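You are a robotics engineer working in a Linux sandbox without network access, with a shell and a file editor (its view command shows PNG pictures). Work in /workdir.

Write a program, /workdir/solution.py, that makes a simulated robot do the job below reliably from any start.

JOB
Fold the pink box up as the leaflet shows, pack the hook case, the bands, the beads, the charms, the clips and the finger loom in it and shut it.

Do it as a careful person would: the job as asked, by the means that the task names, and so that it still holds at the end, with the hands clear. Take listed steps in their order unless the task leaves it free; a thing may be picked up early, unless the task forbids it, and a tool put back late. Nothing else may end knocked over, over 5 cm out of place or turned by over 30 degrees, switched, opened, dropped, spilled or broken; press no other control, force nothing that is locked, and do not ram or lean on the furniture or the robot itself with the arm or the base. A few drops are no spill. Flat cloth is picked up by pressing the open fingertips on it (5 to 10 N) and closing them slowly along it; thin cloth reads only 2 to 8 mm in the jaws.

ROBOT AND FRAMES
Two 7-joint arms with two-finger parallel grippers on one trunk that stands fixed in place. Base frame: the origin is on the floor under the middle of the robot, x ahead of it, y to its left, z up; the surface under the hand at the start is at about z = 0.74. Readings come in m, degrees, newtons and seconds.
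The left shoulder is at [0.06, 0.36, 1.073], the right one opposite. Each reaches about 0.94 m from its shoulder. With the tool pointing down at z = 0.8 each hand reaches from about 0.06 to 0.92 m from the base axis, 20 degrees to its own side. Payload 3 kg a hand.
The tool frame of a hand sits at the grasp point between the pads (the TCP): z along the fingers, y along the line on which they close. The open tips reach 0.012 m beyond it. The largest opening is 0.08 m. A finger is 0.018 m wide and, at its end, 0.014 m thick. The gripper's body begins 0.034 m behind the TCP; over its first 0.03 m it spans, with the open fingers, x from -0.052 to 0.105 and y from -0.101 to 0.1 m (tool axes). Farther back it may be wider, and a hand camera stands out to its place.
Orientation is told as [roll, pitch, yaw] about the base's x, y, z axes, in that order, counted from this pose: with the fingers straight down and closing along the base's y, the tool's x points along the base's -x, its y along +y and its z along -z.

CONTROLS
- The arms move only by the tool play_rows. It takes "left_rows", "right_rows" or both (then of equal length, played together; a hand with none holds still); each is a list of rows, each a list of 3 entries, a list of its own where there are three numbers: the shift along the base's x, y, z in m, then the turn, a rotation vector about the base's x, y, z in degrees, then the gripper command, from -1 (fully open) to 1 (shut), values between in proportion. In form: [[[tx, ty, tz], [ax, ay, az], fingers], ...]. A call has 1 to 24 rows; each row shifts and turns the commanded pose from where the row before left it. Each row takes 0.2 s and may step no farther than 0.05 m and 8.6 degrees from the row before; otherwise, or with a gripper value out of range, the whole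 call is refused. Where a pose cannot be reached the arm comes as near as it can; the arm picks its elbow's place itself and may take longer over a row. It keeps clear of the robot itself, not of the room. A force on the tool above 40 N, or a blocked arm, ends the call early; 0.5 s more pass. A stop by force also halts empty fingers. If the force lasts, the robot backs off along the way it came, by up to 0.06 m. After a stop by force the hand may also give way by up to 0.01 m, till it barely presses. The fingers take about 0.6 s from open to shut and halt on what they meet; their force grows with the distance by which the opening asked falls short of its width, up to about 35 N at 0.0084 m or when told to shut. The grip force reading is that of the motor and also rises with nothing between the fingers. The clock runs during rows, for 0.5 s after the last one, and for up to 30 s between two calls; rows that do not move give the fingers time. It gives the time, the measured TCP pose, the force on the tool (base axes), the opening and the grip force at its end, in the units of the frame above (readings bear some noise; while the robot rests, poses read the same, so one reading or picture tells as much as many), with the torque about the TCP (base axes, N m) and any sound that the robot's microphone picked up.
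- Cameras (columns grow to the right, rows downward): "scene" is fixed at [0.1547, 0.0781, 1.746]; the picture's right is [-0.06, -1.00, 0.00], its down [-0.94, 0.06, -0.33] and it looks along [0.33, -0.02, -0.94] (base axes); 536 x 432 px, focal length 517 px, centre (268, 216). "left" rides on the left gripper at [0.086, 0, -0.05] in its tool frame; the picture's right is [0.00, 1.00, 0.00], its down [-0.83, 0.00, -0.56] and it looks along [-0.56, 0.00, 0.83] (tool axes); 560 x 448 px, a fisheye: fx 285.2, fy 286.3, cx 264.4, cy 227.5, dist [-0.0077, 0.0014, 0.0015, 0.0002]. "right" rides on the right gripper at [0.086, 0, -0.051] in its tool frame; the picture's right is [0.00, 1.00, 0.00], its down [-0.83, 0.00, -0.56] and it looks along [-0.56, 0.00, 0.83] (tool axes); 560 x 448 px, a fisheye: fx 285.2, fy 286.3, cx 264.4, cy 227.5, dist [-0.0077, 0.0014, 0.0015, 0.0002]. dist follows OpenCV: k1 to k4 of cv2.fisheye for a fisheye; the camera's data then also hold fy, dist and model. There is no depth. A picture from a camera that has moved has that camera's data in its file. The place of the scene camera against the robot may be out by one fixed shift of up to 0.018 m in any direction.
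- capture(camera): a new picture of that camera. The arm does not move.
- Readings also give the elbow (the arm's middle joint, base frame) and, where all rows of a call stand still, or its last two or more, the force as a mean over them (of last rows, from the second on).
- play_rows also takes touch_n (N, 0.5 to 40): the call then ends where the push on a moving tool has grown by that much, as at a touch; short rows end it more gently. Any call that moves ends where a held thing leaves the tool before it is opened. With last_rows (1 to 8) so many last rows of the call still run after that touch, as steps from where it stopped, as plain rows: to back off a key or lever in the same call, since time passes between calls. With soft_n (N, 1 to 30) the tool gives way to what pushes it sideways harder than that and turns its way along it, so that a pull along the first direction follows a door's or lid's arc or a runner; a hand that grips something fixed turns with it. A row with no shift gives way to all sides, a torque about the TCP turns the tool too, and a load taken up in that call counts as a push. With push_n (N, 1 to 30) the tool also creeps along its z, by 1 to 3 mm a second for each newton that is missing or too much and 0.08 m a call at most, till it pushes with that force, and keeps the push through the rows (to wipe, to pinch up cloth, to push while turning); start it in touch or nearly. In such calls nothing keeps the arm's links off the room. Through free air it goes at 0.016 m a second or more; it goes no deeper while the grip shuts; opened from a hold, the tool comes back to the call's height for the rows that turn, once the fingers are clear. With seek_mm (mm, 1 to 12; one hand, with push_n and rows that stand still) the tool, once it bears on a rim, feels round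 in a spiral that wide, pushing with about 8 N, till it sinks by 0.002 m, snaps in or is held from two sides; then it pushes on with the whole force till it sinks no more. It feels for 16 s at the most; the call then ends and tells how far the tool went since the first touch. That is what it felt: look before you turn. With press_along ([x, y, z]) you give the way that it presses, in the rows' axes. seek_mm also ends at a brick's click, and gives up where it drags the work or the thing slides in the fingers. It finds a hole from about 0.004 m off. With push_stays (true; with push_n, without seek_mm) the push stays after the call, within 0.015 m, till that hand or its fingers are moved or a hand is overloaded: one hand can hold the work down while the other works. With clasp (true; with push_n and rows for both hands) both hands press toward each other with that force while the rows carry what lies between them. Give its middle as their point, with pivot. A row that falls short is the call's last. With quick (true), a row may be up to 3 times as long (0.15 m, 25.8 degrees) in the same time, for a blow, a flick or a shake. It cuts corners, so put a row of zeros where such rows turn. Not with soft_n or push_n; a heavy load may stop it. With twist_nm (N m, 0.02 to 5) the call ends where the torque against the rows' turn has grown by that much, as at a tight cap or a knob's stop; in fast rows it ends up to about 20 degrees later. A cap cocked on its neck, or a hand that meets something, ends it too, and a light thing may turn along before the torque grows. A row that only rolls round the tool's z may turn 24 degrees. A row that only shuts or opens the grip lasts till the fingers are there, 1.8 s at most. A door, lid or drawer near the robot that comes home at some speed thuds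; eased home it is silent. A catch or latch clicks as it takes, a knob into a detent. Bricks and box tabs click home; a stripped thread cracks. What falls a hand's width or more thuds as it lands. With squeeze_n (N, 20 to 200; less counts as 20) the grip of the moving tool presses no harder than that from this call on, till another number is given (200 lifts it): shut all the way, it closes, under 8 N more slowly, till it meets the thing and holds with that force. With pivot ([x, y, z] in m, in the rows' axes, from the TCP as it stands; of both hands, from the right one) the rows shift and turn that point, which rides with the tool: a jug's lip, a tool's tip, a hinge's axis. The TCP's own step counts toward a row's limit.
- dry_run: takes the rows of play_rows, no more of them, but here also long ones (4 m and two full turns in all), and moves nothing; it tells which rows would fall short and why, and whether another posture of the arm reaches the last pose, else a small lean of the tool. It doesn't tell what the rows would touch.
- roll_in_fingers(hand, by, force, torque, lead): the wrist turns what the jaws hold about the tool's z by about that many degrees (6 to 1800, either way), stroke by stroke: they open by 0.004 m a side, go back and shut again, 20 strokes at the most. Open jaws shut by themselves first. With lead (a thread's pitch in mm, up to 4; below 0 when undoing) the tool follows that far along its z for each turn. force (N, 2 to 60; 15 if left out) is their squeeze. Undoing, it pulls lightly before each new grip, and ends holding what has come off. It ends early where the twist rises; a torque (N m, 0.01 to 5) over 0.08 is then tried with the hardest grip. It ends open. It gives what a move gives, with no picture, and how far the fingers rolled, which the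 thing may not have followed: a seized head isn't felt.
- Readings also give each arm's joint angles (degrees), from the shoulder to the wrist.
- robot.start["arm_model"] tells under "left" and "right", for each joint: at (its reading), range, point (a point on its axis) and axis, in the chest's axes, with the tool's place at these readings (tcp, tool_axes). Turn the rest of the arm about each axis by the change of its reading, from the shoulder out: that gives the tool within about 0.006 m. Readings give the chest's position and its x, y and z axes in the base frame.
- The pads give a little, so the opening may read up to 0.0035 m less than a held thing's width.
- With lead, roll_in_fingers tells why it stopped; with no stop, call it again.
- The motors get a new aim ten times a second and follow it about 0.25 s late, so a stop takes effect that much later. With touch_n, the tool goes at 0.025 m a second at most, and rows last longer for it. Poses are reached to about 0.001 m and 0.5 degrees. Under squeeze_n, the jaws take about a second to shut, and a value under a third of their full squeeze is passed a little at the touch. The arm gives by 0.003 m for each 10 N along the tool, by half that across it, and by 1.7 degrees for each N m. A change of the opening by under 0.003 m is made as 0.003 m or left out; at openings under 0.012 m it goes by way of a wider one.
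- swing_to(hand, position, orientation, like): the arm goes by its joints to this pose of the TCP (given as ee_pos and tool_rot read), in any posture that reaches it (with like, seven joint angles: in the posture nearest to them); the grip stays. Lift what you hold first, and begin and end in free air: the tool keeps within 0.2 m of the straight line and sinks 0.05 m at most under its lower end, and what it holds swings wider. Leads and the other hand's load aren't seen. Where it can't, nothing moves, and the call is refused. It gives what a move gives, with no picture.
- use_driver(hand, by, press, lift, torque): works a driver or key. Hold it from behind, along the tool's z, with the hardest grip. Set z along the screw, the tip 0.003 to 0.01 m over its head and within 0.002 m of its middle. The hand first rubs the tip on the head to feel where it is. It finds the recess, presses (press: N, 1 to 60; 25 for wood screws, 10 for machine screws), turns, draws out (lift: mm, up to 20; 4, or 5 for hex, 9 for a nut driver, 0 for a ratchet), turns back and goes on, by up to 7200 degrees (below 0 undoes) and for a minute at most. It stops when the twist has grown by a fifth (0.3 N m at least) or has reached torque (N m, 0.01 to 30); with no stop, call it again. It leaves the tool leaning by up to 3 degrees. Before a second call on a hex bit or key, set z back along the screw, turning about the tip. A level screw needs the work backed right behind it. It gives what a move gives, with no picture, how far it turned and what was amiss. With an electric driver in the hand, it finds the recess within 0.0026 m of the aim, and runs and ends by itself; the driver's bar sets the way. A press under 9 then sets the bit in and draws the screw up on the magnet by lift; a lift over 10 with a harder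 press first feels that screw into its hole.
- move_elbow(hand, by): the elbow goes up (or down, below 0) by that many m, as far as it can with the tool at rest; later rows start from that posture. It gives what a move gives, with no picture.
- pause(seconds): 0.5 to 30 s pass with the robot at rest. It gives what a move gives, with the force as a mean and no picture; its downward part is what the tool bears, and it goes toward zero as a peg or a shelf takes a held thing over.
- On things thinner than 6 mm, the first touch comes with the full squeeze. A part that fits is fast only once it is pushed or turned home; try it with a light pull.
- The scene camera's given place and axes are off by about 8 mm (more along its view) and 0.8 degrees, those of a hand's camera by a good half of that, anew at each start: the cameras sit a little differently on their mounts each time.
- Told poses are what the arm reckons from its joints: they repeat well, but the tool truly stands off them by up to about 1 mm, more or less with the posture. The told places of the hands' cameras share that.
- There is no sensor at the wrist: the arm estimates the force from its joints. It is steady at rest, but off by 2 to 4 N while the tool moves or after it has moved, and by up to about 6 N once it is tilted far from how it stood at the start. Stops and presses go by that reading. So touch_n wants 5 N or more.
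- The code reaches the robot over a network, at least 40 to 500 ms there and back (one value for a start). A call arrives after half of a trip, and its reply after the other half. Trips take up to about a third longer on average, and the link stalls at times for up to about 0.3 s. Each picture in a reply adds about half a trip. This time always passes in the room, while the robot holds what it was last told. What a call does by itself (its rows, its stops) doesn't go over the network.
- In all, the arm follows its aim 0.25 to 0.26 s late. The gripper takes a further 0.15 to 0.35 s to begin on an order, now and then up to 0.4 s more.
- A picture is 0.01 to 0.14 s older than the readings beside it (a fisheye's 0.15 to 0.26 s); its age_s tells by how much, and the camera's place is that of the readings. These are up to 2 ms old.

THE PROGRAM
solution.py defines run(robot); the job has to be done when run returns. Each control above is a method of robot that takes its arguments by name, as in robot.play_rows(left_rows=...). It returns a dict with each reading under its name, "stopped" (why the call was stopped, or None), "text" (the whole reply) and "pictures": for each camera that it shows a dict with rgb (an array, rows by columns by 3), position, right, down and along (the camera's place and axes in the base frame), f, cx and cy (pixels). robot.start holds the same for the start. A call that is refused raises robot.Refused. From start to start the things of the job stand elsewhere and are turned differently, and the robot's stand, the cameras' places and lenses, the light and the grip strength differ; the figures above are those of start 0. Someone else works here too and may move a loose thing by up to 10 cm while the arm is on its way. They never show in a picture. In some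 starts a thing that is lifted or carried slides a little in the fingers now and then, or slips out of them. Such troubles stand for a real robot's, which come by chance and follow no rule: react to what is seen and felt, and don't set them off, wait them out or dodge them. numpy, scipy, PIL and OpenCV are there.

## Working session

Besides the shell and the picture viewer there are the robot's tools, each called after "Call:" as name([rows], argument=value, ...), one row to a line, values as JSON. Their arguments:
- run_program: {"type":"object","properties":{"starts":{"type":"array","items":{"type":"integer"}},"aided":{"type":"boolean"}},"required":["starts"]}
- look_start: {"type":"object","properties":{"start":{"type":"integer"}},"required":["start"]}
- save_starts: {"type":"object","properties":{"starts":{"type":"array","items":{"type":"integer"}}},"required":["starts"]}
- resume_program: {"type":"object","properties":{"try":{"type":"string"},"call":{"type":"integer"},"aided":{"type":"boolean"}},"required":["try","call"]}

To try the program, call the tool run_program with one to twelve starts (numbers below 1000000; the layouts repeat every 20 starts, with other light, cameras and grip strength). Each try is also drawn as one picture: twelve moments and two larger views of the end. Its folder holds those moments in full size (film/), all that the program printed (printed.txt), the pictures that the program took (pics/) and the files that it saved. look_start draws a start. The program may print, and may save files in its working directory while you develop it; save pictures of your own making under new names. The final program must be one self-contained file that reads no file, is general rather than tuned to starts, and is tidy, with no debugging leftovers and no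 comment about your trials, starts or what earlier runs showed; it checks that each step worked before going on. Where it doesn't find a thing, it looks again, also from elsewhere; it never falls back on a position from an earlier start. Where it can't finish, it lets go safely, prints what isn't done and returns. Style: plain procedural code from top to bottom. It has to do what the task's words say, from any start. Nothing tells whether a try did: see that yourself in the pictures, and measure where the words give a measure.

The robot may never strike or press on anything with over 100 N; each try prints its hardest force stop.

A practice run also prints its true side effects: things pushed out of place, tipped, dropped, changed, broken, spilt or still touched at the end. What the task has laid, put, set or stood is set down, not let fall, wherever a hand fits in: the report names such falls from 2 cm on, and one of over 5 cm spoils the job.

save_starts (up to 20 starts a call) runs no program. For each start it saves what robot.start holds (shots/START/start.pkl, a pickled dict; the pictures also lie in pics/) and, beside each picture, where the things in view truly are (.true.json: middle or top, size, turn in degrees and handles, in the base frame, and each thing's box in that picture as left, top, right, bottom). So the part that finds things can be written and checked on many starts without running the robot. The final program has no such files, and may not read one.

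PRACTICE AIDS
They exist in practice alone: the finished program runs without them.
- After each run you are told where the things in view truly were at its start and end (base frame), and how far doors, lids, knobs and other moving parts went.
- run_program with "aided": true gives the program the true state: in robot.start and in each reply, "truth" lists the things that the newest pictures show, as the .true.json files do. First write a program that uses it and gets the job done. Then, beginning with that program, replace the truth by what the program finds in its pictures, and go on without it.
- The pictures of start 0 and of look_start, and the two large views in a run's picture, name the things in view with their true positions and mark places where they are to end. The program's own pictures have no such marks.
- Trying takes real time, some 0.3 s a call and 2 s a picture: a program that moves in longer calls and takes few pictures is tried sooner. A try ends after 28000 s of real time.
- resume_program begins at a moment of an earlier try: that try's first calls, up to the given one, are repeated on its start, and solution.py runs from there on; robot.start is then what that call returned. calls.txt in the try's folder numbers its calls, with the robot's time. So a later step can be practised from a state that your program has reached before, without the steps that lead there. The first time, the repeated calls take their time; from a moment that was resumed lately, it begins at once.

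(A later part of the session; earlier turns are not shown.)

```bash
cd /workdir; cat src/b_see.py
```

```text
# ---------------------------------------------------------------- seeing the box

def both_sides(name, parent, hinge, way, outline):
    """A panel on the far side of the blank and its mirror image on the near side."""
    return {side + name: (parent if parent in ('base', 'lid') else side + parent, (sign * hinge[0], hinge[1]),
                          (sign * way[0], way[1]), [(sign * x, y) for x, y in outline][::sign])
            for side, sign in (('far ', 1), ('near ', -1))}


def symmetric(half):
    return half + [(-x, y) for x, y in half[::-1]]


# name: parent, a point of its crease, the way out from the crease, outline (anticlockwise, flat, mm)
PANELS = {
    'base': (None, None, None, symmetric([(81.4, -71.6), (81.4, 71.6)])),
    **both_sides('side', 'base', (81.4, 0), (1, 0), [(81.4, -68.4), (128.5, -68.4), (128.5, 68.4), (81.4, 68.4)]),
    **both_sides('front ear', 'side', (0, -68.4), (0, -1),
                 [(84.8, -68.4), (84.8, -129.1), (116.4, -129.1), (126.6, -108.8), (126.6, -68.4)]),
    **both_sides('back ear', 'side', (0, 68.4), (0, 1),
                 [(126.6, 68.4), (126.6, 101.7), (116.4, 122), (84.8, 122), (84.8, 68.4)]),
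    'front wall': ('base', (0, -71.6), (0, -1), symmetric([(81.4, -118.8), (81.4, -71.6)])),
    'wall top': ('front wall', (0, -118.8), (0, -1), symmetric([(78.6, -125.7), (78.6, -118.8)])),
    'inner wall': ('wall top', (0, -125.7), (0, -1),
                   symmetric([(27, -171.3), (29, -174.3), (60, -174.3), (62, -171.3), (75.8, -171.3), (78.7, -125.7)])),
    'back wall': ('base', (0, 71.6), (0, 1), symmetric([(81.4, 71.6), (81.4, 118.4)])),
    'lid': ('back wall', (0, 118.4), (0, 1), symmetric([(78.4, 118.4), (78.4, 251.6)])),
    **both_sides('wing', 'lid', (77.2, 0), (1, 0),
                 [(77.2, 123.4), (92, 130), (104.3, 144.7), (115.8, 166.7), (115.8, 229.2), (77.2, 244.6)]),
    'flap': ('lid', (0, 251.6), (0, 1), symmetric([(72.3, 251.6), (60.5, 289.7)])),
}


def rim_points(outline):
    """Points every few mm round a panel, and the ways out from it there."""
    points, ways = [], []
    for a, b in zip(np.array(outline, float), np.roll(outline, -1, 0)):
        length = np.linalg.norm(b - a)
        for part in np.linspace(0, 1, int(length / 4) + 2)[1:-1]:
            points.append([*(a + part * (b - a)), 1.5])
            ways.append([(b[1] - a[1]) / length, (a[0] - b[0]) / length, 0])
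    return np.array(points), np.array(ways)


RIMS = {name: rim_points(panel[3]) for name, panel in PANELS.items()}


def photograph(arm):
    return prepare(S['robot'].capture(camera=arm)['pictures'][arm], arm)


def prepare(picture, arm):
    rgb = cv2.GaussianBlur(np.float32(picture['rgb']), (0, 0), 0.7)
    rows, columns = np.mgrid[:rgb.shape[0], :rgb.shape[1]]
    u, v = (columns - picture['cx']) / picture['f'], (rows - picture['cy']) / picture['fy']
    clear = (np.hypot(u, v) < 1.02) & (v < 0.52) & ((v < 0.24) | (np.abs(u) < 0.25))
    return dict(arm=arm, rgb=rgb, pink=rgb @ np.float32([1, -2, 1]), bright=rgb.sum(2) + 30, clear=np.float32(clear),
                place=np.array(picture['position']) * 1000,
                axes=np.array([picture[k] for k in ('right', 'down', 'along')]), dist=picture['dist'],
                focal=np.array([picture['f'], picture['fy']]), centre=np.array([picture['cx'], picture['cy']]))


def camera_pose(view):
    """The camera's place and axes, with what is known of how it sits on its mount."""
    mount = S['mount'][view['arm']]
    return view['place'] + mount[:3] @ view['axes'], Rotation.from_rotvec(mount[3:], degrees=True).as_matrix() @ view['axes']


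def project(view, points):
    place, axes = camera_pose(view)
    rays = (points - place) @ axes.T
    across = np.linalg.norm(rays[..., :2], axis=-1) + 1e-9
    angle = np.arctan2(across, rays[..., 2])
    bent = angle * (1 + sum(k * angle ** (2 * i + 2) for i, k in enumerate(view['dist'])))
    return view['centre'] + view['focal'] * rays[..., :2] * (bent / across)[..., None]


def sample(image, pixels):
    """An image's values at a rows-by-columns array of pixel positions."""
    return cv2.remap(np.float32(image), np.float32(pixels), None, cv2.INTER_LINEAR)


def in_view(view, pixels):
    return sample(view['clear'], pixels) > 0.99


def placings(pose, angles):
    """For each panel, the turn and shift that take its flat outline to where it is in the room."""
    placed = {'base': (Rz(pose[2]) @ S['flip'], np.array([pose[0], pose[1], TABLE]))}
    for name, (parent, hinge, way, _) in list(PANELS.items())[1:]:
        fold = Rotation.from_rotvec(np.array([way[1], -way[0], 0]) * float(angles.get(name, 0)), degrees=True).as_matrix()
        turn, shift = placed[parent]
        placed[name] = turn @ fold, shift + turn @ (np.eye(3) - fold) @ [*hinge, 1.5]
    return placed


def rim_in_room(view, placed, names=PANELS):
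    """The rims of these panels on the faces turned to the camera, with the ways out from them and along them."""
    rims = []
    for name in names:
        turn, shift = placed[name]
        points, out = RIMS[name][0] @ turn.T + shift, RIMS[name][1] @ turn.T
        points += 1.5 * np.sign((view['place'] - points) @ turn[:, 2])[:, None] * turn[:, 2]
        rims.append([points, out, np.cross(turn[:, 2], out)])
    return np.concatenate(rims, axis=1)


def silhouette(view, placed, names=PANELS):
    mask = np.zeros(view['pink'].shape, np.uint8)
    for name in names:
        cv2.fillConvexPoly(mask, cv2.convexHull(np.int32(project(view, rim_in_room(view, placed, [name])[0]) * 8)), 1, shift=3)
    return cv2.morphologyEx(mask, cv2.MORPH_CLOSE, np.ones((7, 7)))


def rim_in_picture(view, rim):
    """The rim's pixels, its outward normals there, and how many pixels a mm of the panel covers along them."""
    pixels = project(view, rim[0])
    out, along = project(view, rim[0] + rim[1]) - pixels, project(view, rim[0] + rim[2]) - pixels
    normals = along[:, ::-1] * [1, -1] / (np.linalg.norm(along, axis=1, keepdims=True) + 1e-9)
    scale = np.sum(out * normals, 1)
    return pixels, normals * np.sign(scale)[:, None], np.abs(scale)


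def find_steps(view, pixels, normals, reach):
    """Along each normal, the place within reach where pink ends, and whether there is one."""
    offsets = np.arange(-reach - 3, reach + 3.1, 0.5)
    line = pixels[:, None] + offsets[:, None] * normals[:, None]
    profile, bright = sample(view['pink'], line), sample(view['bright'], line)
    fall = profile[:, :-4] - profile[:, 4:]
    best = 4 + np.argmax((fall * (1 - 0.5 * (offsets[2:-2] / (reach + 1)) ** 2))[:, 4:-4], 1)
    at = np.arange(len(pixels))
    weights = np.maximum(np.stack([fall[at, best + k] for k in range(-3, 4)], 1) - 0.4 * fall[at, best][:, None], 1e-6)
    middle = offsets[best + 2] + 0.5 * (weights @ np.arange(-3, 4)) / weights.sum(1)
    inside, outside = profile[at, best - 3], profile[at, best + 7]
    good = (inside > 0.05 * bright[at, best - 3]) & (outside < 0.5 * inside) & in_view(view, line).all(1)
    return pixels + middle[:, None] * normals, good


def fit_box(views, pose, angles, free=(), reaches=(8, 4, 2), calibrate=False):
    """Fit the box's pose, the free angles and, if asked, the cameras' mounts to the box's outline in the pictures.

    Returns the pose, the angles and the share of the outline in view that was found where they put it."""
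    def unpack(x):
        if calibrate:
            S['mount'] = {'left': x[-12:-6], 'right': x[-6:]}
        return placings(x[:3], {**angles, **dict(zip(free, x[3:]))})

    def misses(x):
        placed = unpack(x)
        parts = [np.sum((project(view, rim_in_room(view, placed)[0][good]) - found[good]) * normals[good], 1)
                 for view, (found, good, normals, _) in zip(views, marks)]
        return np.concatenate(parts + [(x - guess) / spread])

    guess = np.array([*pose, *(angles[name] for name in free), *([0] * 12 if calibrate else [])], float)
    spread = np.array([100, 100, 50] + [10] * len(free) + ([4, 4, 4, 0.5, 0.5, 0.5] * 2 if calibrate else []))
    x = np.concatenate([guess[:-12], S['mount']['left'], S['mount']['right']]) if calibrate else guess
    for reach in reaches:
        placed, marks = unpack(x), []
        for view in views:
            pixels, normals, scale = rim_in_picture(view, rim_in_room(view, placed))
            found, good = find_steps(view, pixels, normals, reach)
            beyond = (pixels + 2.5 * normals)[:, None]
            usable = (scale > 0.25) & (in_view(view, beyond) & (sample(silhouette(view, placed), beyond) < 0.1))[:, 0]
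            marks.append((found, good & usable, normals, usable))
        x = least_squares(misses, x, loss='cauchy', f_scale=reach / 4, max_nfev=8, ftol=1e-4).x
    close = np.sum(np.abs(misses(x)[:-len(x)]) < 1.5)
    S['dbg'] = marks, misses(x)[:-len(x)]  #DEV
    return x[:3], {**angles, **dict(zip(free, x[3:]))}, close / max(sum(mark[3].sum() for mark in marks), 30)


def borne_by(name):
    """A panel and all that hang on it."""
    return [name] + [each for child, panel in PANELS.items() if panel[0] == name for each in borne_by(child)]


def free_rim(name):
    """Which points of a panel's rim lie on a cut edge and not on a crease."""
    creases = [PANELS[each][1:3] for each in PANELS if each != 'base' and name in (each, PANELS[each][0])]
    return np.all([np.abs((RIMS[name][0][:, :2] - hinge) @ way) > 1 for hinge, way in creases], 0)


def search_angle(views, pose, angles, name, choices):
    """The angle at which a panel and those it bears cover the pink best, with their cut edges along edges in the pictures."""
    names = borne_by(name)
    free = np.concatenate([free_rim(each) for each in names])
    scores = np.zeros(len(choices))
    for view in views:
        rest = silhouette(view, placings(pose, angles), [each for each in PANELS if each not in names])
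        worth = (is_pink(view['rgb']) * 2 - 1) * view['clear'] * (1 - rest)
        for number, angle in enumerate(choices):
            placed = placings(pose, {**angles, name: angle})
            rim = rim_in_room(view, placed, names)[:, free]
            pixels, normals, _ = rim_in_picture(view, rim)
            line = pixels[:, None] + np.array([-1.5, 1.5])[:, None] * normals[:, None]
            change = np.diff(np.log(sample(view['rgb'], line) + 10), axis=1)[:, 0]
            edge = np.clip((np.abs(change[:, 1]) + 2 * np.maximum(change[:, 1] - change[:, 0], 0)) / 0.2, 0, 1)
            length = np.linalg.norm(project(view, rim[0] + rim[2]) - pixels, axis=1) * in_view(view, line).all(1)
            scores[number] += (edge - 0.2) @ length + worth[silhouette(view, placed, names) > 0].sum() / 25
    S['scores'] = scores  #DEV
    return float(choices[np.argmax(scores)])


GRID = 2.0
PLAN = np.stack([*np.meshgrid(np.arange(100, 950, GRID), np.arange(-750, 750, GRID), indexing='ij')], -1)


def from_above(views, z, plan=PLAN):
    """The pictures laid out on a level plane, each spot taken from the camera that sees it most steeply."""
    points = np.dstack([plan, np.full(plan.shape[:2], TABLE + z)])
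    rgb, steepest = np.zeros(points.shape, np.float32), np.zeros(plan.shape[:2])
    for view in views:
        pixels = project(view, points)
        steep = in_view(view, pixels) * (view['place'][2] - TABLE) / np.linalg.norm(points - view['place'], axis=2)
        better = steep > steepest
        rgb[better], steepest[better] = sample(view['rgb'], pixels)[better], steep[better]
    return rgb


def is_pink(rgb):
    red, green, blue = np.moveaxis(rgb, -1, 0)
    return (red + blue - 2 * green > 0.065 * (red + green + blue + 30)) & (red > 0.95 * blue) & (red > 1.1 * green)


def guess_box(views, angles, yaws):
    """The box's rough pose, from the largest pink patch on the table."""
    pink = cv2.morphologyEx(np.uint8(is_pink(from_above(views, 3))), cv2.MORPH_OPEN, np.ones((5, 5)))
    count, labels, stats, _ = cv2.connectedComponentsWithStats(cv2.morphologyEx(pink, cv2.MORPH_CLOSE, np.ones((7, 7))))
    if count < 2:
        return None
    patch = np.pad(np.float32(labels == 1 + np.argmax(stats[1:, 4]))[::2, ::2], 80)
    best = (0, None)
    for yaw in yaws:
        stencil = np.zeros((161, 161), np.float32)
        for name, (turn, shift) in placings([0, 0, yaw], angles).items():
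            corners = (RIMS[name][0] @ turn.T + shift)[:, 1::-1] / (2 * GRID) + 80
            cv2.fillConvexPoly(stencil, cv2.convexHull(np.int32(np.round(corners))), 1)
        _, overlap, _, (column, row) = cv2.minMaxLoc(cv2.matchTemplate(patch, stencil, cv2.TM_CCORR))
        if overlap / stencil.sum() > best[0]:
            best = overlap / stencil.sum(), np.array([*(PLAN[0, 0] + np.array([row, column]) * 2 * GRID), yaw])
    return best[1]


# ---------------------------------------------------------------- seeing the table and the things

def step_map(views, contrast):
    """How much the colour changes along x at each spot of the table, by that measure. Also tells where it was seen."""
    total, count = np.zeros(PLAN.shape[:2]), np.zeros(PLAN.shape[:2])
    for view in views:
        rgb = from_above([view], 0)
        near, far = rgb[:-4] + 10, rgb[4:] + 10
        seen = (near[..., 0] > 10) & (far[..., 0] > 10) & ~is_pink(near) & ~is_pink(far)
        seen &= np.linalg.norm(PLAN[2:-2] - view['place'][:2], axis=2) < 1.7 * (view['place'][2] - TABLE)
        total[2:-2] += seen * contrast(np.log(far / near))
        count[2:-2] += seen
    return np.float32(total / np.maximum(count, 1)), np.float32(count > 0)


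def sheared(image, yaw):
    """A map of the table with lines of that yaw made level; rows tell where they cross y = 0."""
    x = PLAN[..., 0] - np.tan(np.radians(yaw)) * PLAN[..., 1]
    return sample(image, (np.dstack([PLAN[..., 1], x]) - PLAN[0, 0, ::-1]) / GRID)


def find_leaflet(views, beyond):
    """The two ends of the leaflet's foot: a straight border, farther than that x, with white behind it."""
    steps, _ = step_map(views, lambda change: np.clip(change[..., :2].mean(-1) / 0.25, -0.5, 1))
    best = (0.3, None)
    for yaw in range(-30, 31):
        along = cv2.blur(sheared(steps, yaw), (int(420 * cos(yaw) / GRID), 1), borderType=cv2.BORDER_CONSTANT)
        x = PLAN[..., 0] - np.tan(np.radians(yaw)) * PLAN[..., 1]
        at = np.unravel_index(np.argmax(along * (x > beyond)), x.shape)
        if along[at] > best[0]:
            best = along[at], [x[at], PLAN[at][1]] + np.outer([-210, 210], [-sin(yaw), cos(yaw)])
    S['q'] = best[0]  #DEV
    return best[1]


def find_table_edge(views, before):
    """The table's front edge: the last long straight border short of that x. Returns its x at y = 0 and its slope."""
    steps, seen = step_map(views, lambda change: np.clip(np.abs(change).max(-1) / 0.15, 0, 1))
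    steps, seen = steps * (np.abs(PLAN[..., 1]) < 500), seen * (np.abs(PLAN[..., 1]) < 500)
    yaws, rows = np.arange(-12, 12.1, 0.5), np.sum(PLAN[:, 0, 0] < before)
    shares = np.array([sheared(steps, yaw).sum(1) / np.maximum(sheared(seen, yaw).sum(1), 200) for yaw in yaws])[:, :rows]
    last = np.nonzero(shares.max(0) > 0.8 * shares.max())[0][-1]
    shares[:, :max(last - 5, 0)] = 0
    turn, row = np.unravel_index(np.argmax(shares), shares.shape)
    S['q'] = shares.max()  #DEV
    return PLAN[row, 0, 0], -np.tan(np.radians(yaws[turn]))


def disc(radius, *heights):
    return np.array([[radius * cos(a), radius * sin(a), z] for a in range(0, 360, 10) for z in heights])


def block(length, width, *heights):
    return np.array([[x * length / 2, y * width / 2, z] for x in (-1, 1) for y in (-1, 1) for z in heights])


# hue: the range of its colour in degrees; shape: the coloured part; grip: the width between the jaws
THINGS = {
    'hook case': dict(hue=(196, 235), shape=block(100, 20, 0, 17), grip=20, length=100),
    'finger loom': dict(hue=(80, 145), shape=np.vstack([block(52, 26, 0, 7), block(28, 4, 23)]), grip=26, length=52),
    'clips': dict(hue=(155, 196), shape=disc(16, 17), grip=36, length=36),
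    'bands': dict(hue=(80, 145), shape=disc(21.5, 14, 21), grip=43, length=43),
    'beads': dict(hue=(10, 38), shape=disc(21.5, 14, 21), grip=43, length=43),
    'charms': dict(hue=(250, 305), shape=disc(21.5, 14, 21), grip=43, length=43),
}
COMPASS = disc(1, 0)[:, :2]


def onto_plane(view, pixels, z):
    place, axes = camera_pose(view)
    flat = (pixels - view['centre']) / view['focal']
    bent = angle = np.linalg.norm(flat, axis=-1, keepdims=True) + 1e-9
    for _ in range(3):
        angle = bent / (1 + sum(k * angle ** (2 * i + 2) for i, k in enumerate(view['dist'])))
    rays = np.concatenate([flat / bent * np.sin(angle), np.cos(angle)], -1) @ axes
    return place[:2] + rays[..., :2] * (TABLE + z - place[2]) / np.minimum(rays[..., 2:], -1e-3)


def fit_thing(view, shape, outline, floor):
    """The pose at which a shape has that outline in the picture, and by how many mm it is off."""
    place, top = camera_pose(view)[0], floor + shape[:, 2].max()
    points = onto_plane(view, outline, top)
    extent = (points @ COMPASS.T).max(0)

    def misses(x):
        body = shape @ Rz(x[2]).T + [x[0], x[1], TABLE + floor] - place
        shadow = place[:2] + body[:, :2] * (TABLE + top - place[2]) / body[:, 2:]
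        return np.append((shadow @ COMPASS.T).max(0) + x[3] - extent, 2 * x[3])

    middle, (a, b), yaw = cv2.minAreaRect(np.float32(points))
    fit = least_squares(misses, [*middle, yaw + 90 * (b > a), 0], max_nfev=10)
    return fit.x[:3], np.sqrt(np.mean(fit.fun ** 2))


def coloured(view, name, least):
    hue, strength, value = cv2.split(cv2.cvtColor(view['rgb'], cv2.COLOR_RGB2HSV))
    low, high = THINGS[name]['hue']
    return np.uint8((hue > low) & (hue < high) & (strength > least) & (value > 25))


def find_thing(views, name, floor=0.0):
    """A thing's x, y and yaw, from the picture that shows it best, or None."""
    thing, best = THINGS[name], (np.inf, None)
    for view in views:
        for least in (0.2, 0.3, 0.45):
            mask = cv2.morphologyEx(coloured(view, name, least), cv2.MORPH_CLOSE, np.ones((3, 3)))
            for outline in cv2.findContours(mask, cv2.RETR_EXTERNAL, cv2.CHAIN_APPROX_SIMPLE)[0]:
                outline = np.float32(cv2.convexHull(outline))
                if cv2.contourArea(outline) < 80 or not in_view(view, outline + [[-3, -3], [3, 3], [3, -3], [-3, 3]]).all():
                    continue
                size = max(cv2.minAreaRect(np.float32(onto_plane(view, outline[:, 0], floor + 17)))[1])
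                if abs(size / thing['length'] - 1) < 0.3:
                    pose, error = fit_thing(view, thing['shape'], outline[:, 0], floor)
                    distance = np.linalg.norm([*pose[:2], TABLE] - view['place'])
                    if error < 1.2 + distance / 400 and on_table(pose) and distance < 550:
                        best = min(best, ((error + 0.5) * distance, tuple(pose)))
                        S.setdefault('all', []).append((name, pose, error, distance))  #DEV
    return None if best[1] is None else np.array(best[1])


def on_table(spot, margin=0.0):
    return S['edge'][0] + S['edge'][1] * spot[1] + margin < spot[0] < 900 and abs(spot[1]) < 680


def clutter_map(views):
    """For each spot of the table, the share of its surroundings that is not plain."""
    busy, seen = np.zeros(PLAN.shape[:2], np.float32), np.zeros(PLAN.shape[:2], np.uint8)
    for view in views:
        light = np.log(from_above([view], 0).sum(2) + 30)
        near = np.linalg.norm(PLAN - view['place'][:2], axis=2) < 1.3 * (view['place'][2] - TABLE)
        inside = cv2.erode(np.uint8((light > 3.5) & near), np.ones((5, 5)))
        busy = np.maximum(busy, inside * (cv2.morphologyEx(light, cv2.MORPH_GRADIENT, np.ones((3, 3))) > 0.22))
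        seen |= inside
    return cv2.blur(np.float32(np.maximum(busy, 1 - seen)), (55, 55))


# ---------------------------------------------------------------- looking

SWINGS = {'side': np.arange(0, 121, 2), 'ear': np.arange(-20, 125, 2), 'wall': np.arange(0, 95, 2),
          'top': np.arange(0, 95, 3), 'wing': np.arange(0, 131, 2), 'flap': np.arange(0, 121, 2)}


def over(x, y, z, turn):
    return np.array([x, y, z], float), Rz(turn), 80


def pictures(**goals):
    travel(**goals)
    return [photograph(S['arm'][hand]) for hand in goals]


def fit_folds(views, pose, moved):
    pose, angles, _ = fit_box(views, pose, S['angles'], reaches=(12, 6, 3))
    for name in moved:
        angles[name] = search_angle(views, pose, angles, name, SWINGS[name.split()[-1]])
    return fit_box(views, pose, angles, [name for name in moved if 'ear' not in name.split()], (5, 2))


def locate(views, moved=()):
    """Bring the box's pose, and the angles of the panels that were moved, up to date. Tells whether that worked."""
    fit = fit_folds(views, S['pose'], moved)
    elsewhere = guess_box(views, fit[1], S['pose'][2] + np.arange(-45, 46, 3)) if fit[2] < 0.75 else None
    if elsewhere is not None:
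        fit = max(fit, fit_folds(views, elsewhere, moved), key=lambda each: each[2])
    seen(*fit, moved)  #DEV
    if fit[2] < 0.5:
        return False
    S['pose'], S['angles'] = fit[:2]
    set_frame(*S['pose'], S['mirror'])
    return True


def note_things(views):
    for name in THINGS:
        found = None if name in S['packed'] else find_thing(views, name)
        if found is not None:
            S['things'][name] = found


def look(*moved):
    """Look at the box from both ends, if need be from elsewhere too."""
    keep_elbows_out()
    for x, z in ((0, 190), (-50, 250), (-100, 210)):
        views = pictures(front=over(x, -150, z, 90), lid=over(x, 200, z, -90))
        if locate(views, moved):
            note_things(views)
            return views
    raise Trouble('the box cannot be made out')


def search_for(name):
    """Look for a thing near where it was, then all over the table."""
    spots = [(x, y) for x in (470, 380, 560) for y in (400, -370, 130, -130)]
    if name in S['things']:
        last = S['things'][name][:2]
        spots = [last + [-40, 60], last + [-90, -60]] + sorted(spots, key=lambda spot: np.linalg.norm(last - spot))
    for x, y in spots:
        x, y, _ = to_box([np.clip(x, 330, S['leaflet'][:, 0].min() - 40), y, 0])
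        hand = 'lid' if y > 0 else 'front'
        retire(other(hand))
        found = find_thing(pictures(**{hand: over(x, y, 210, 0)}), name)
        if found is not None:
            S['things'][name] = found
            return
    raise Trouble(f'the {name} cannot be found')


def survey():
    """Find the blank, the leaflet, the table's edge and the things, and how the cameras sit on their mounts."""
    set_frame(420, 0, 0, 1)
    swing_elbow_out('left', [0.5, 0.2, 0.98])
    swing_elbow_out('right', [0.5, -0.2, 0.98])
    views = []
    for x, y, z, turn in ((0, 170, 230, 0), (0, 200, 250, 90), (-20, 420, 250, 90), (50, 420, 230, 0), (-30, 170, 270, 45)):
        views += pictures(lid=over(x, y, z, -turn), front=over(x, -y, z, turn))
        pose = guess_box(views, {}, range(-180, 180, 3)) if len(views) >= 8 else None
        if pose is not None:
            pose, _, share = fit_box(views, pose, {}, reaches=(14, 8, 4, 2), calibrate=True)
            if share > 0.7:
                break
    else:
        raise Trouble('the blank cannot be found')
    S['pose'] = np.array([*pose[:2], (pose[2] + 90) % 180 - 90])
    S['leaflet'], S['edge'] = find_leaflet(views, pose[0] + 80), find_table_edge(views, pose[0])
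    if S['leaflet'] is None:
        raise Trouble('the leaflet cannot be found')
    S['clutter'] = clutter_map(views)
    mirror = 1 if cos(pose[2]) > 0 else -1
    S['place'] = np.array([min(max(S['edge'][0] + 150, 430), S['leaflet'][:, 0].min() - 190), -35 * mirror, 0])
    set_frame(*S['place'], mirror)
    note_things(views)
    for name in THINGS:
        if name not in S['things']:
            search_for(name)
```

```bash
cd /workdir; cat src/c_fold.py
```

```text
# ---------------------------------------------------------------- folding

FAR_SIDE = dict(name='far side', at=(81.4, 0), way=0, width=47.1, hand='front', roll=0, lean=24)
NEAR_SIDE = dict(name='near side', at=(-81.4, 0), way=180, width=47.1, hand='lid', roll=180, lean=15)
FAR_WING = dict(name='far wing', at=(77.2, 198), way=0, width=38.6, hand='lid', roll=0, lean=24)
NEAR_WING = dict(name='near wing', at=(-77.2, 198), way=180, width=38.6, hand='lid', roll=180, lean=18)
FRONT = dict(name='front wall', at=(0, -71.6), way=-90, width=99.7, hand='front', roll=180, lean=12)
FLAP = dict(name='flap', at=(0, 251.6), way=90, width=38.1, hand='lid', roll=180, lean=28)
STRIDE = 20.0


def panel_pose(panel, contact, corner, tilt):
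    """The pose that brings a point of the fingers to a point given from the panel's crease (x outward)."""
    way = Rz(panel['way'])
    tip = np.array([*panel['at'], 1.5]) + way @ (np.asarray(contact) - tilt @ np.asarray(corner))
    return tip, way @ tilt @ Rz(panel['roll']), STRIDE


def edge_pose(panel, angle, lean, roll, yaw, finger, depth, squeeze):
    """One finger's outer corner on the upper rim of the panel's edge, depth mm above the finger's end."""
    across = finger * (STRIDE / 2 + 14)
    contact = Ry(-angle) @ [panel['width'] - squeeze, across, 1.5]
    return panel_pose(panel, contact, [-9, across, depth], Ry(lean) @ Rx(roll) @ Rz(yaw))


def push_pose(panel, angle, lean, depth=9.0, squeeze=0.0):
    """Both fingers against the outside of the panel when it stands at that angle."""
    if angle + lean < 90:
        contact, corner = [panel['width'] - squeeze, 0, -1.5], [-9, 0, depth]
    else:
        contact, corner = [panel['width'] - depth, 0, -1.5 - 18 * max(sin(angle + lean - 180), 0)], [-9, 0, 0]
    return panel_pose(panel, Ry(-angle) @ contact, corner, Ry(lean))


def sweep(first, last, each=8.0):
    return np.linspace(first, last, int(abs(last - first) / each) + 2)


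def catch_edge(panel, deeper):
    """Get the fingers below a flat panel's edge: one drags the edge up, the other steps down beside it."""
    hand, out = panel['hand'], Rz(panel['way'])[:, 0]
    up = np.degrees(7.0 / panel['width'])
    lean = -max(up, 6)
    start = edge_pose(panel, 0, -5, -1, 6, 1, 4, -5)
    travel(**{hand: shifted(start, [0, 0, 7])})
    move(step=2.5, **{hand: [start]})
    sink = [0, 0, -np.clip(where(hand)[0][2] - 0.6, 0, 3) - deeper]
    move(**{hand: [shifted(start, sink)]})
    free, squeeze = force(hand) @ out, 7.0
    for _ in range(4):
        move(step=3, **{hand: [shifted(edge_pose(panel, 0, -5, -1, 6, 1, 4, squeeze), sink)]})
        push = force(hand) @ out - free
        if push > 10:
            break
        squeeze += (13 - push) / 2
    lift = 0.0
    for _ in range(3):
        move(step=2, turn=3, **{hand: [shifted(edge_pose(panel, up, lean, -1, 6, 1, 4, squeeze), [0, 0, lift])]})
        off = where(hand)[0] - edge_pose(panel, up, lean, -1, 6, 1, 4, 0)[0]
        push = force(hand) @ out - free
        if push < 2.5:
            return None
        if push > 9 and off[2] > -0.5:
            break
        squeeze += max(12 - push, 0) / 2
        lift += max(0.7 - off[2], 0)
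    found = dict(panel, at=tuple(panel['at'] + (off @ out) * out[:2]))
    squeeze += off @ out
    roll = np.degrees((5.3 + off[2]) / (STRIDE + 28))
    steps = [edge_pose(found, up, lean, roll, 6, 1, 4, squeeze), edge_pose(found, up, lean, roll, 0, 1, 4, squeeze),
             edge_pose(found, up, lean, roll, -6, -1, 10.1 + off[2], squeeze),
             edge_pose(found, up * 1.6, 0, 0, -6, -1, 10.1 + off[2], squeeze), push_pose(found, up * 2.4, 5, 7, squeeze)]
    move(step=2.5, turn=4, **{hand: [shifted(pose, [0, 0, lift]) for pose in steps]})
    return found if force(hand) @ out - free > 4 else None


def raise_edge(panel, angle):
    """Bring a flat panel up to that angle, the hand leaning out more as it goes. Notes where the card has slid."""
    hand, lean = panel['hand'], panel['lean']
    for deeper in (0, 1):
        found = catch_edge(panel, deeper)
        if found:
            first = np.degrees(21 / panel['width'])
            move(step=7, **{hand: [push_pose(found, a, np.interp(a, [30, 100], [5, lean]), 7, 3)
                                   for a in sweep(first, angle)]})
            return found
        move(step=6, **{hand: [shifted(aimed(hand), Rz(panel['way']) @ [20, 0, 0])]})
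    raise Trouble(f"the {panel['name']} would not come up from the table")


def ease_off(panels, angle, leans):
    """Let the panels spring back under the fingers."""
    back = sweep(angle, 0.45 * angle, 14)
    move(step=14, **{p['hand']: [push_pose(p, a, lean, 9, -3) for a in back] + [push_pose(p, back[-1], lean, 9, -14)]
                     for p, lean in zip(panels, leans)})


def pin_beside(panel):
    """Pin the card next to a side or a wing with the hand that is not to fold it."""
    x, lean = (-55, -25) if panel['way'] == 0 else (35, 22)
    retire(panel['hand'])
    hold_down(other(panel['hand']), x, panel['at'][1], Ry(lean))


def start_side(panel):
    pin_beside(panel)
    raise_edge(panel, 105)
    ease_off([panel], 105, [panel['lean']])


def squeeze_sides(angle):
    """Bend both sides well past upright, each hand backing the other."""
    travel(**{p['hand']: push_pose(p, 45, 0, 9, -10) for p in (FAR_SIDE, NEAR_SIDE)})
    move(step=7, **{p['hand']: [push_pose(p, a, np.interp(a, [75, 120], [0, lean])) for a in sweep(45, angle)]
                    for p, lean in ((FAR_SIDE, 30), (NEAR_SIDE, 16))})
    wait(6)
    ease_off([FAR_SIDE, NEAR_SIDE], angle, [30, 16])


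def straighten_sides():
    sides = FAR_SIDE, NEAR_SIDE
    travel(**{p['hand']: push_pose(p, 70, 12, 9, -8) for p in sides})
    move(step=6, **{p['hand']: [push_pose(p, a, 12) for a in (72, 83, 95, 95)] + [push_pose(p, 72, 12)] for p in sides})


def ear_pose(side, end, angle, reach=41.0, gap=30.0):
    """The outer fingertip low against the outside of an ear that is folded in by that angle."""
    along = np.array([-side * sin(angle), end * cos(angle), 0])
    outward = np.array([side * cos(angle), end * sin(angle), 0])
    clear = 1.5 + np.abs(outward) @ [7, 9, 0]
    finger = np.array([side * 84.0, end * 68.4, np.interp(angle, [0, 90], [9, 16])]) + reach * along + clear * outward
    tilt = Ry(side * np.interp(angle, [70, 120, 160], [11, 0, -9]))
    return finger - tilt @ [side * (gap / 2 + 7), 0, 0], tilt @ Rz(-end * 90), gap


def fold_ears(end, sides, angle):
    """Fold ears at the front (end -1) or the back (end 1) while the other hand pins the card."""
    hand = 'front' if end < 0 else 'lid'
    hold_down(other(hand), 0, -end * 150, Rx(end * 10) @ Rz(end * 90), 22)
    for side in sides:
        travel(**{hand: ear_pose(side, end, -20)})
        move(step=12, **{hand: [ear_pose(side, end, a) for a in sweep(-20, angle, 12)]})
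        wait(2.5)
        move(step=16, **{hand: [ear_pose(side, end, a) for a in sweep(angle, 0.4 * angle, 18)]})


def wall_top(front):
    """Where the front wall's upper crease is (y, z) when the wall stands at that angle."""
    return -71.6 - 47.2 * cos(front), 1.5 + 47.2 * sin(front)


def over_pose(found, front, total, lean):
    """Both fingers on the inner wall, a little above the wall's top."""
    y, z = wall_top(front)
    rest = dict(found, at=(0, y + found['at'][1] + 71.6), width=51.2)
    return shifted(push_pose(rest, total, lean, 20), [0, 0, z - 1.5])


def raise_front():
    """Raise the front wall and bend its top over the ears."""
    hold_down('lid', 0, 30, Rx(-8) @ Rz(-90), 24, 40)
    found = raise_edge(FRONT, 80)
    move(step=7, front=[over_pose(found, 78, 78, 15)])
    move(step=7, front=[over_pose(found, np.interp(a, [78, 110], [78, 90]), a, np.interp(a, [78, 130, 165], [15, 25, 15]))
                        for a in sweep(85, 166)])
    wait(2)
    move(step=12, front=[over_pose(found, *at, 20) for at in ((78, 140), (66, 116), (54, 92), (42, 75))])


def roll_pose(hinge, angle, reach, lean, gap):
    """Jaws across the front wall, the inner fingertip on a panel that points at that angle from its hinge (y, z)."""
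    along, outward = np.array([0, -cos(angle), sin(angle)]), np.array([0, -sin(angle), -cos(angle)])
    across = Rx(lean)[:, 1]
    pad = np.array([0, *hinge]) + reach * along + (1.5 + max(-14 * across @ outward, 0)) * outward
    return pad - gap / 2 * across, Rx(lean), gap


def clamp_pose(z, lean, gap):
    """The outer fingertip against the upright front wall, the inner one at height z."""
    across = Rx(lean)[:, 1]
    return np.array([0, -73.5, z - gap * across[2]]) + gap / 2 * across, Rx(lean), gap


def roll_front():
    """Sweep the inner wall down over the front ears, pressing close to its crease, and pinch it upright."""
    hold_down('lid', 0, 165, Rx(-8) @ Rz(-90), 14)
    path = [roll_pose(wall_top(np.interp(a, [80, 165], [46, 90])), a, np.interp(a, [100, 160], [35, 24]), 30, 43)
            for a in sweep(80, 160)]
    travel(front=shifted(path[0], [0, -10, 0]), z=110)
    move(step=7, front=path)
    move(step=2, turn=2, front=[roll_pose(wall_top(90), *at, 43) for at in ((168, 24, 30), (176, 26, 30), (184, 29, 30), (192, 32, 28))]
         + [clamp_pose(36, 14, 40), clamp_pose(31, 8, 39)])
    wait(2)
    move(step=2, front=[clamp_pose(*at) for at in ((24, 2, 38), (16, 0, 34), (9, 0, 30))])
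    move(step=1.5, front=[clamp_pose(*at) for at in ((8, 0, 25), (9, 0, 20), (9, 0, 15))])
    move(step=1, options=dict(squeeze_n=20), front=[(*clamp_pose(9, 0, 10)[:2], 0)])
    grip('front', 0)
    pinched = opening('front')
    move(step=1.5, options=dict(touch_n=28), front=[shifted(aimed('front'), [0, 0, -12])])
    grip('front', 30)
    if pinched > 14:
        raise Trouble('the inner wall would not come down')


def lock_front():
    """Press on the wall's top, so that the tabs click into their slots."""
    top = np.array([0, -65, 56.0]), Rz(90), 60
    travel(front=top)
    move(step=3, front=[raised(top, 39)])


def attempt(action, *args):
    """Do something that may fail. The next look tells how far it got."""
    try:
        action(*args)
    except Trouble as trouble:
        print(f'Trying again: {trouble}.')
        move(step=10, **{hand: [shifted(aimed(hand), [0, 0, 15])] for hand in S['arm']})


def tries(what, count=4):
    """Counts the tries at a step, and gives up after the last."""
    yield from range(count)
    raise Trouble(what)


def fold_sides():
    for panel in (FAR_SIDE, NEAR_SIDE):
        for _ in tries(f"the {panel['name']} is not raised"):
            clear_way()
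            attempt(start_side, panel)
            look('far side', 'near side')
            if S['angles'][panel['name']] > 35:
                break
    for again in tries('the sides do not stay up'):
        attempt(squeeze_sides, 153 + 4 * again)
        S['angles'].update({'far side': 87, 'near side': 87})
        look('far side', 'near side')
        if min(S['angles']['far side'], S['angles']['near side']) > 78:
            break


def fold_all_ears():
    for end, name, angle in ((1, ' back ear', 162), (-1, ' front ear', 146)):
        ears = {1: 'far' + name, -1: 'near' + name}
        left = list(ears)
        for again in tries(f'a{name} is not folded in'):
            attempt(fold_ears, end, left, angle + 4 * again)
            look('far side', 'near side', *ears.values())
            left = [side for side in ears if S['angles'][ears[side]] < 74]
            if not left:
                break
    for _ in tries('the sides are not upright'):
        attempt(straighten_sides)
        look('far side', 'near side')
        if min(S['angles']['far side'], S['angles']['near side']) > 81:
            break


def fold_front():
    for _ in tries('the front wall is not raised'):
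        clear_way()
        attempt(raise_front)
        S['angles'].update({'front wall': 50, 'wall top': 31})
        look('front wall', 'wall top')
        if S['angles']['front wall'] > 35 and S['angles']['wall top'] > 12:
            break
    S['heard'] = ''
    for _ in tries('the tabs have not clicked home'):
        attempt(roll_front)
        attempt(lock_front)
        if 'click' in S['heard']:
            break
        look('front wall', 'wall top')
    S['angles'].update({name: 90 for name in PANELS if 'front' in name or 'side' in name}, **{'wall top': 88, 'inner wall': 92})
    look('far back ear', 'near back ear')
```

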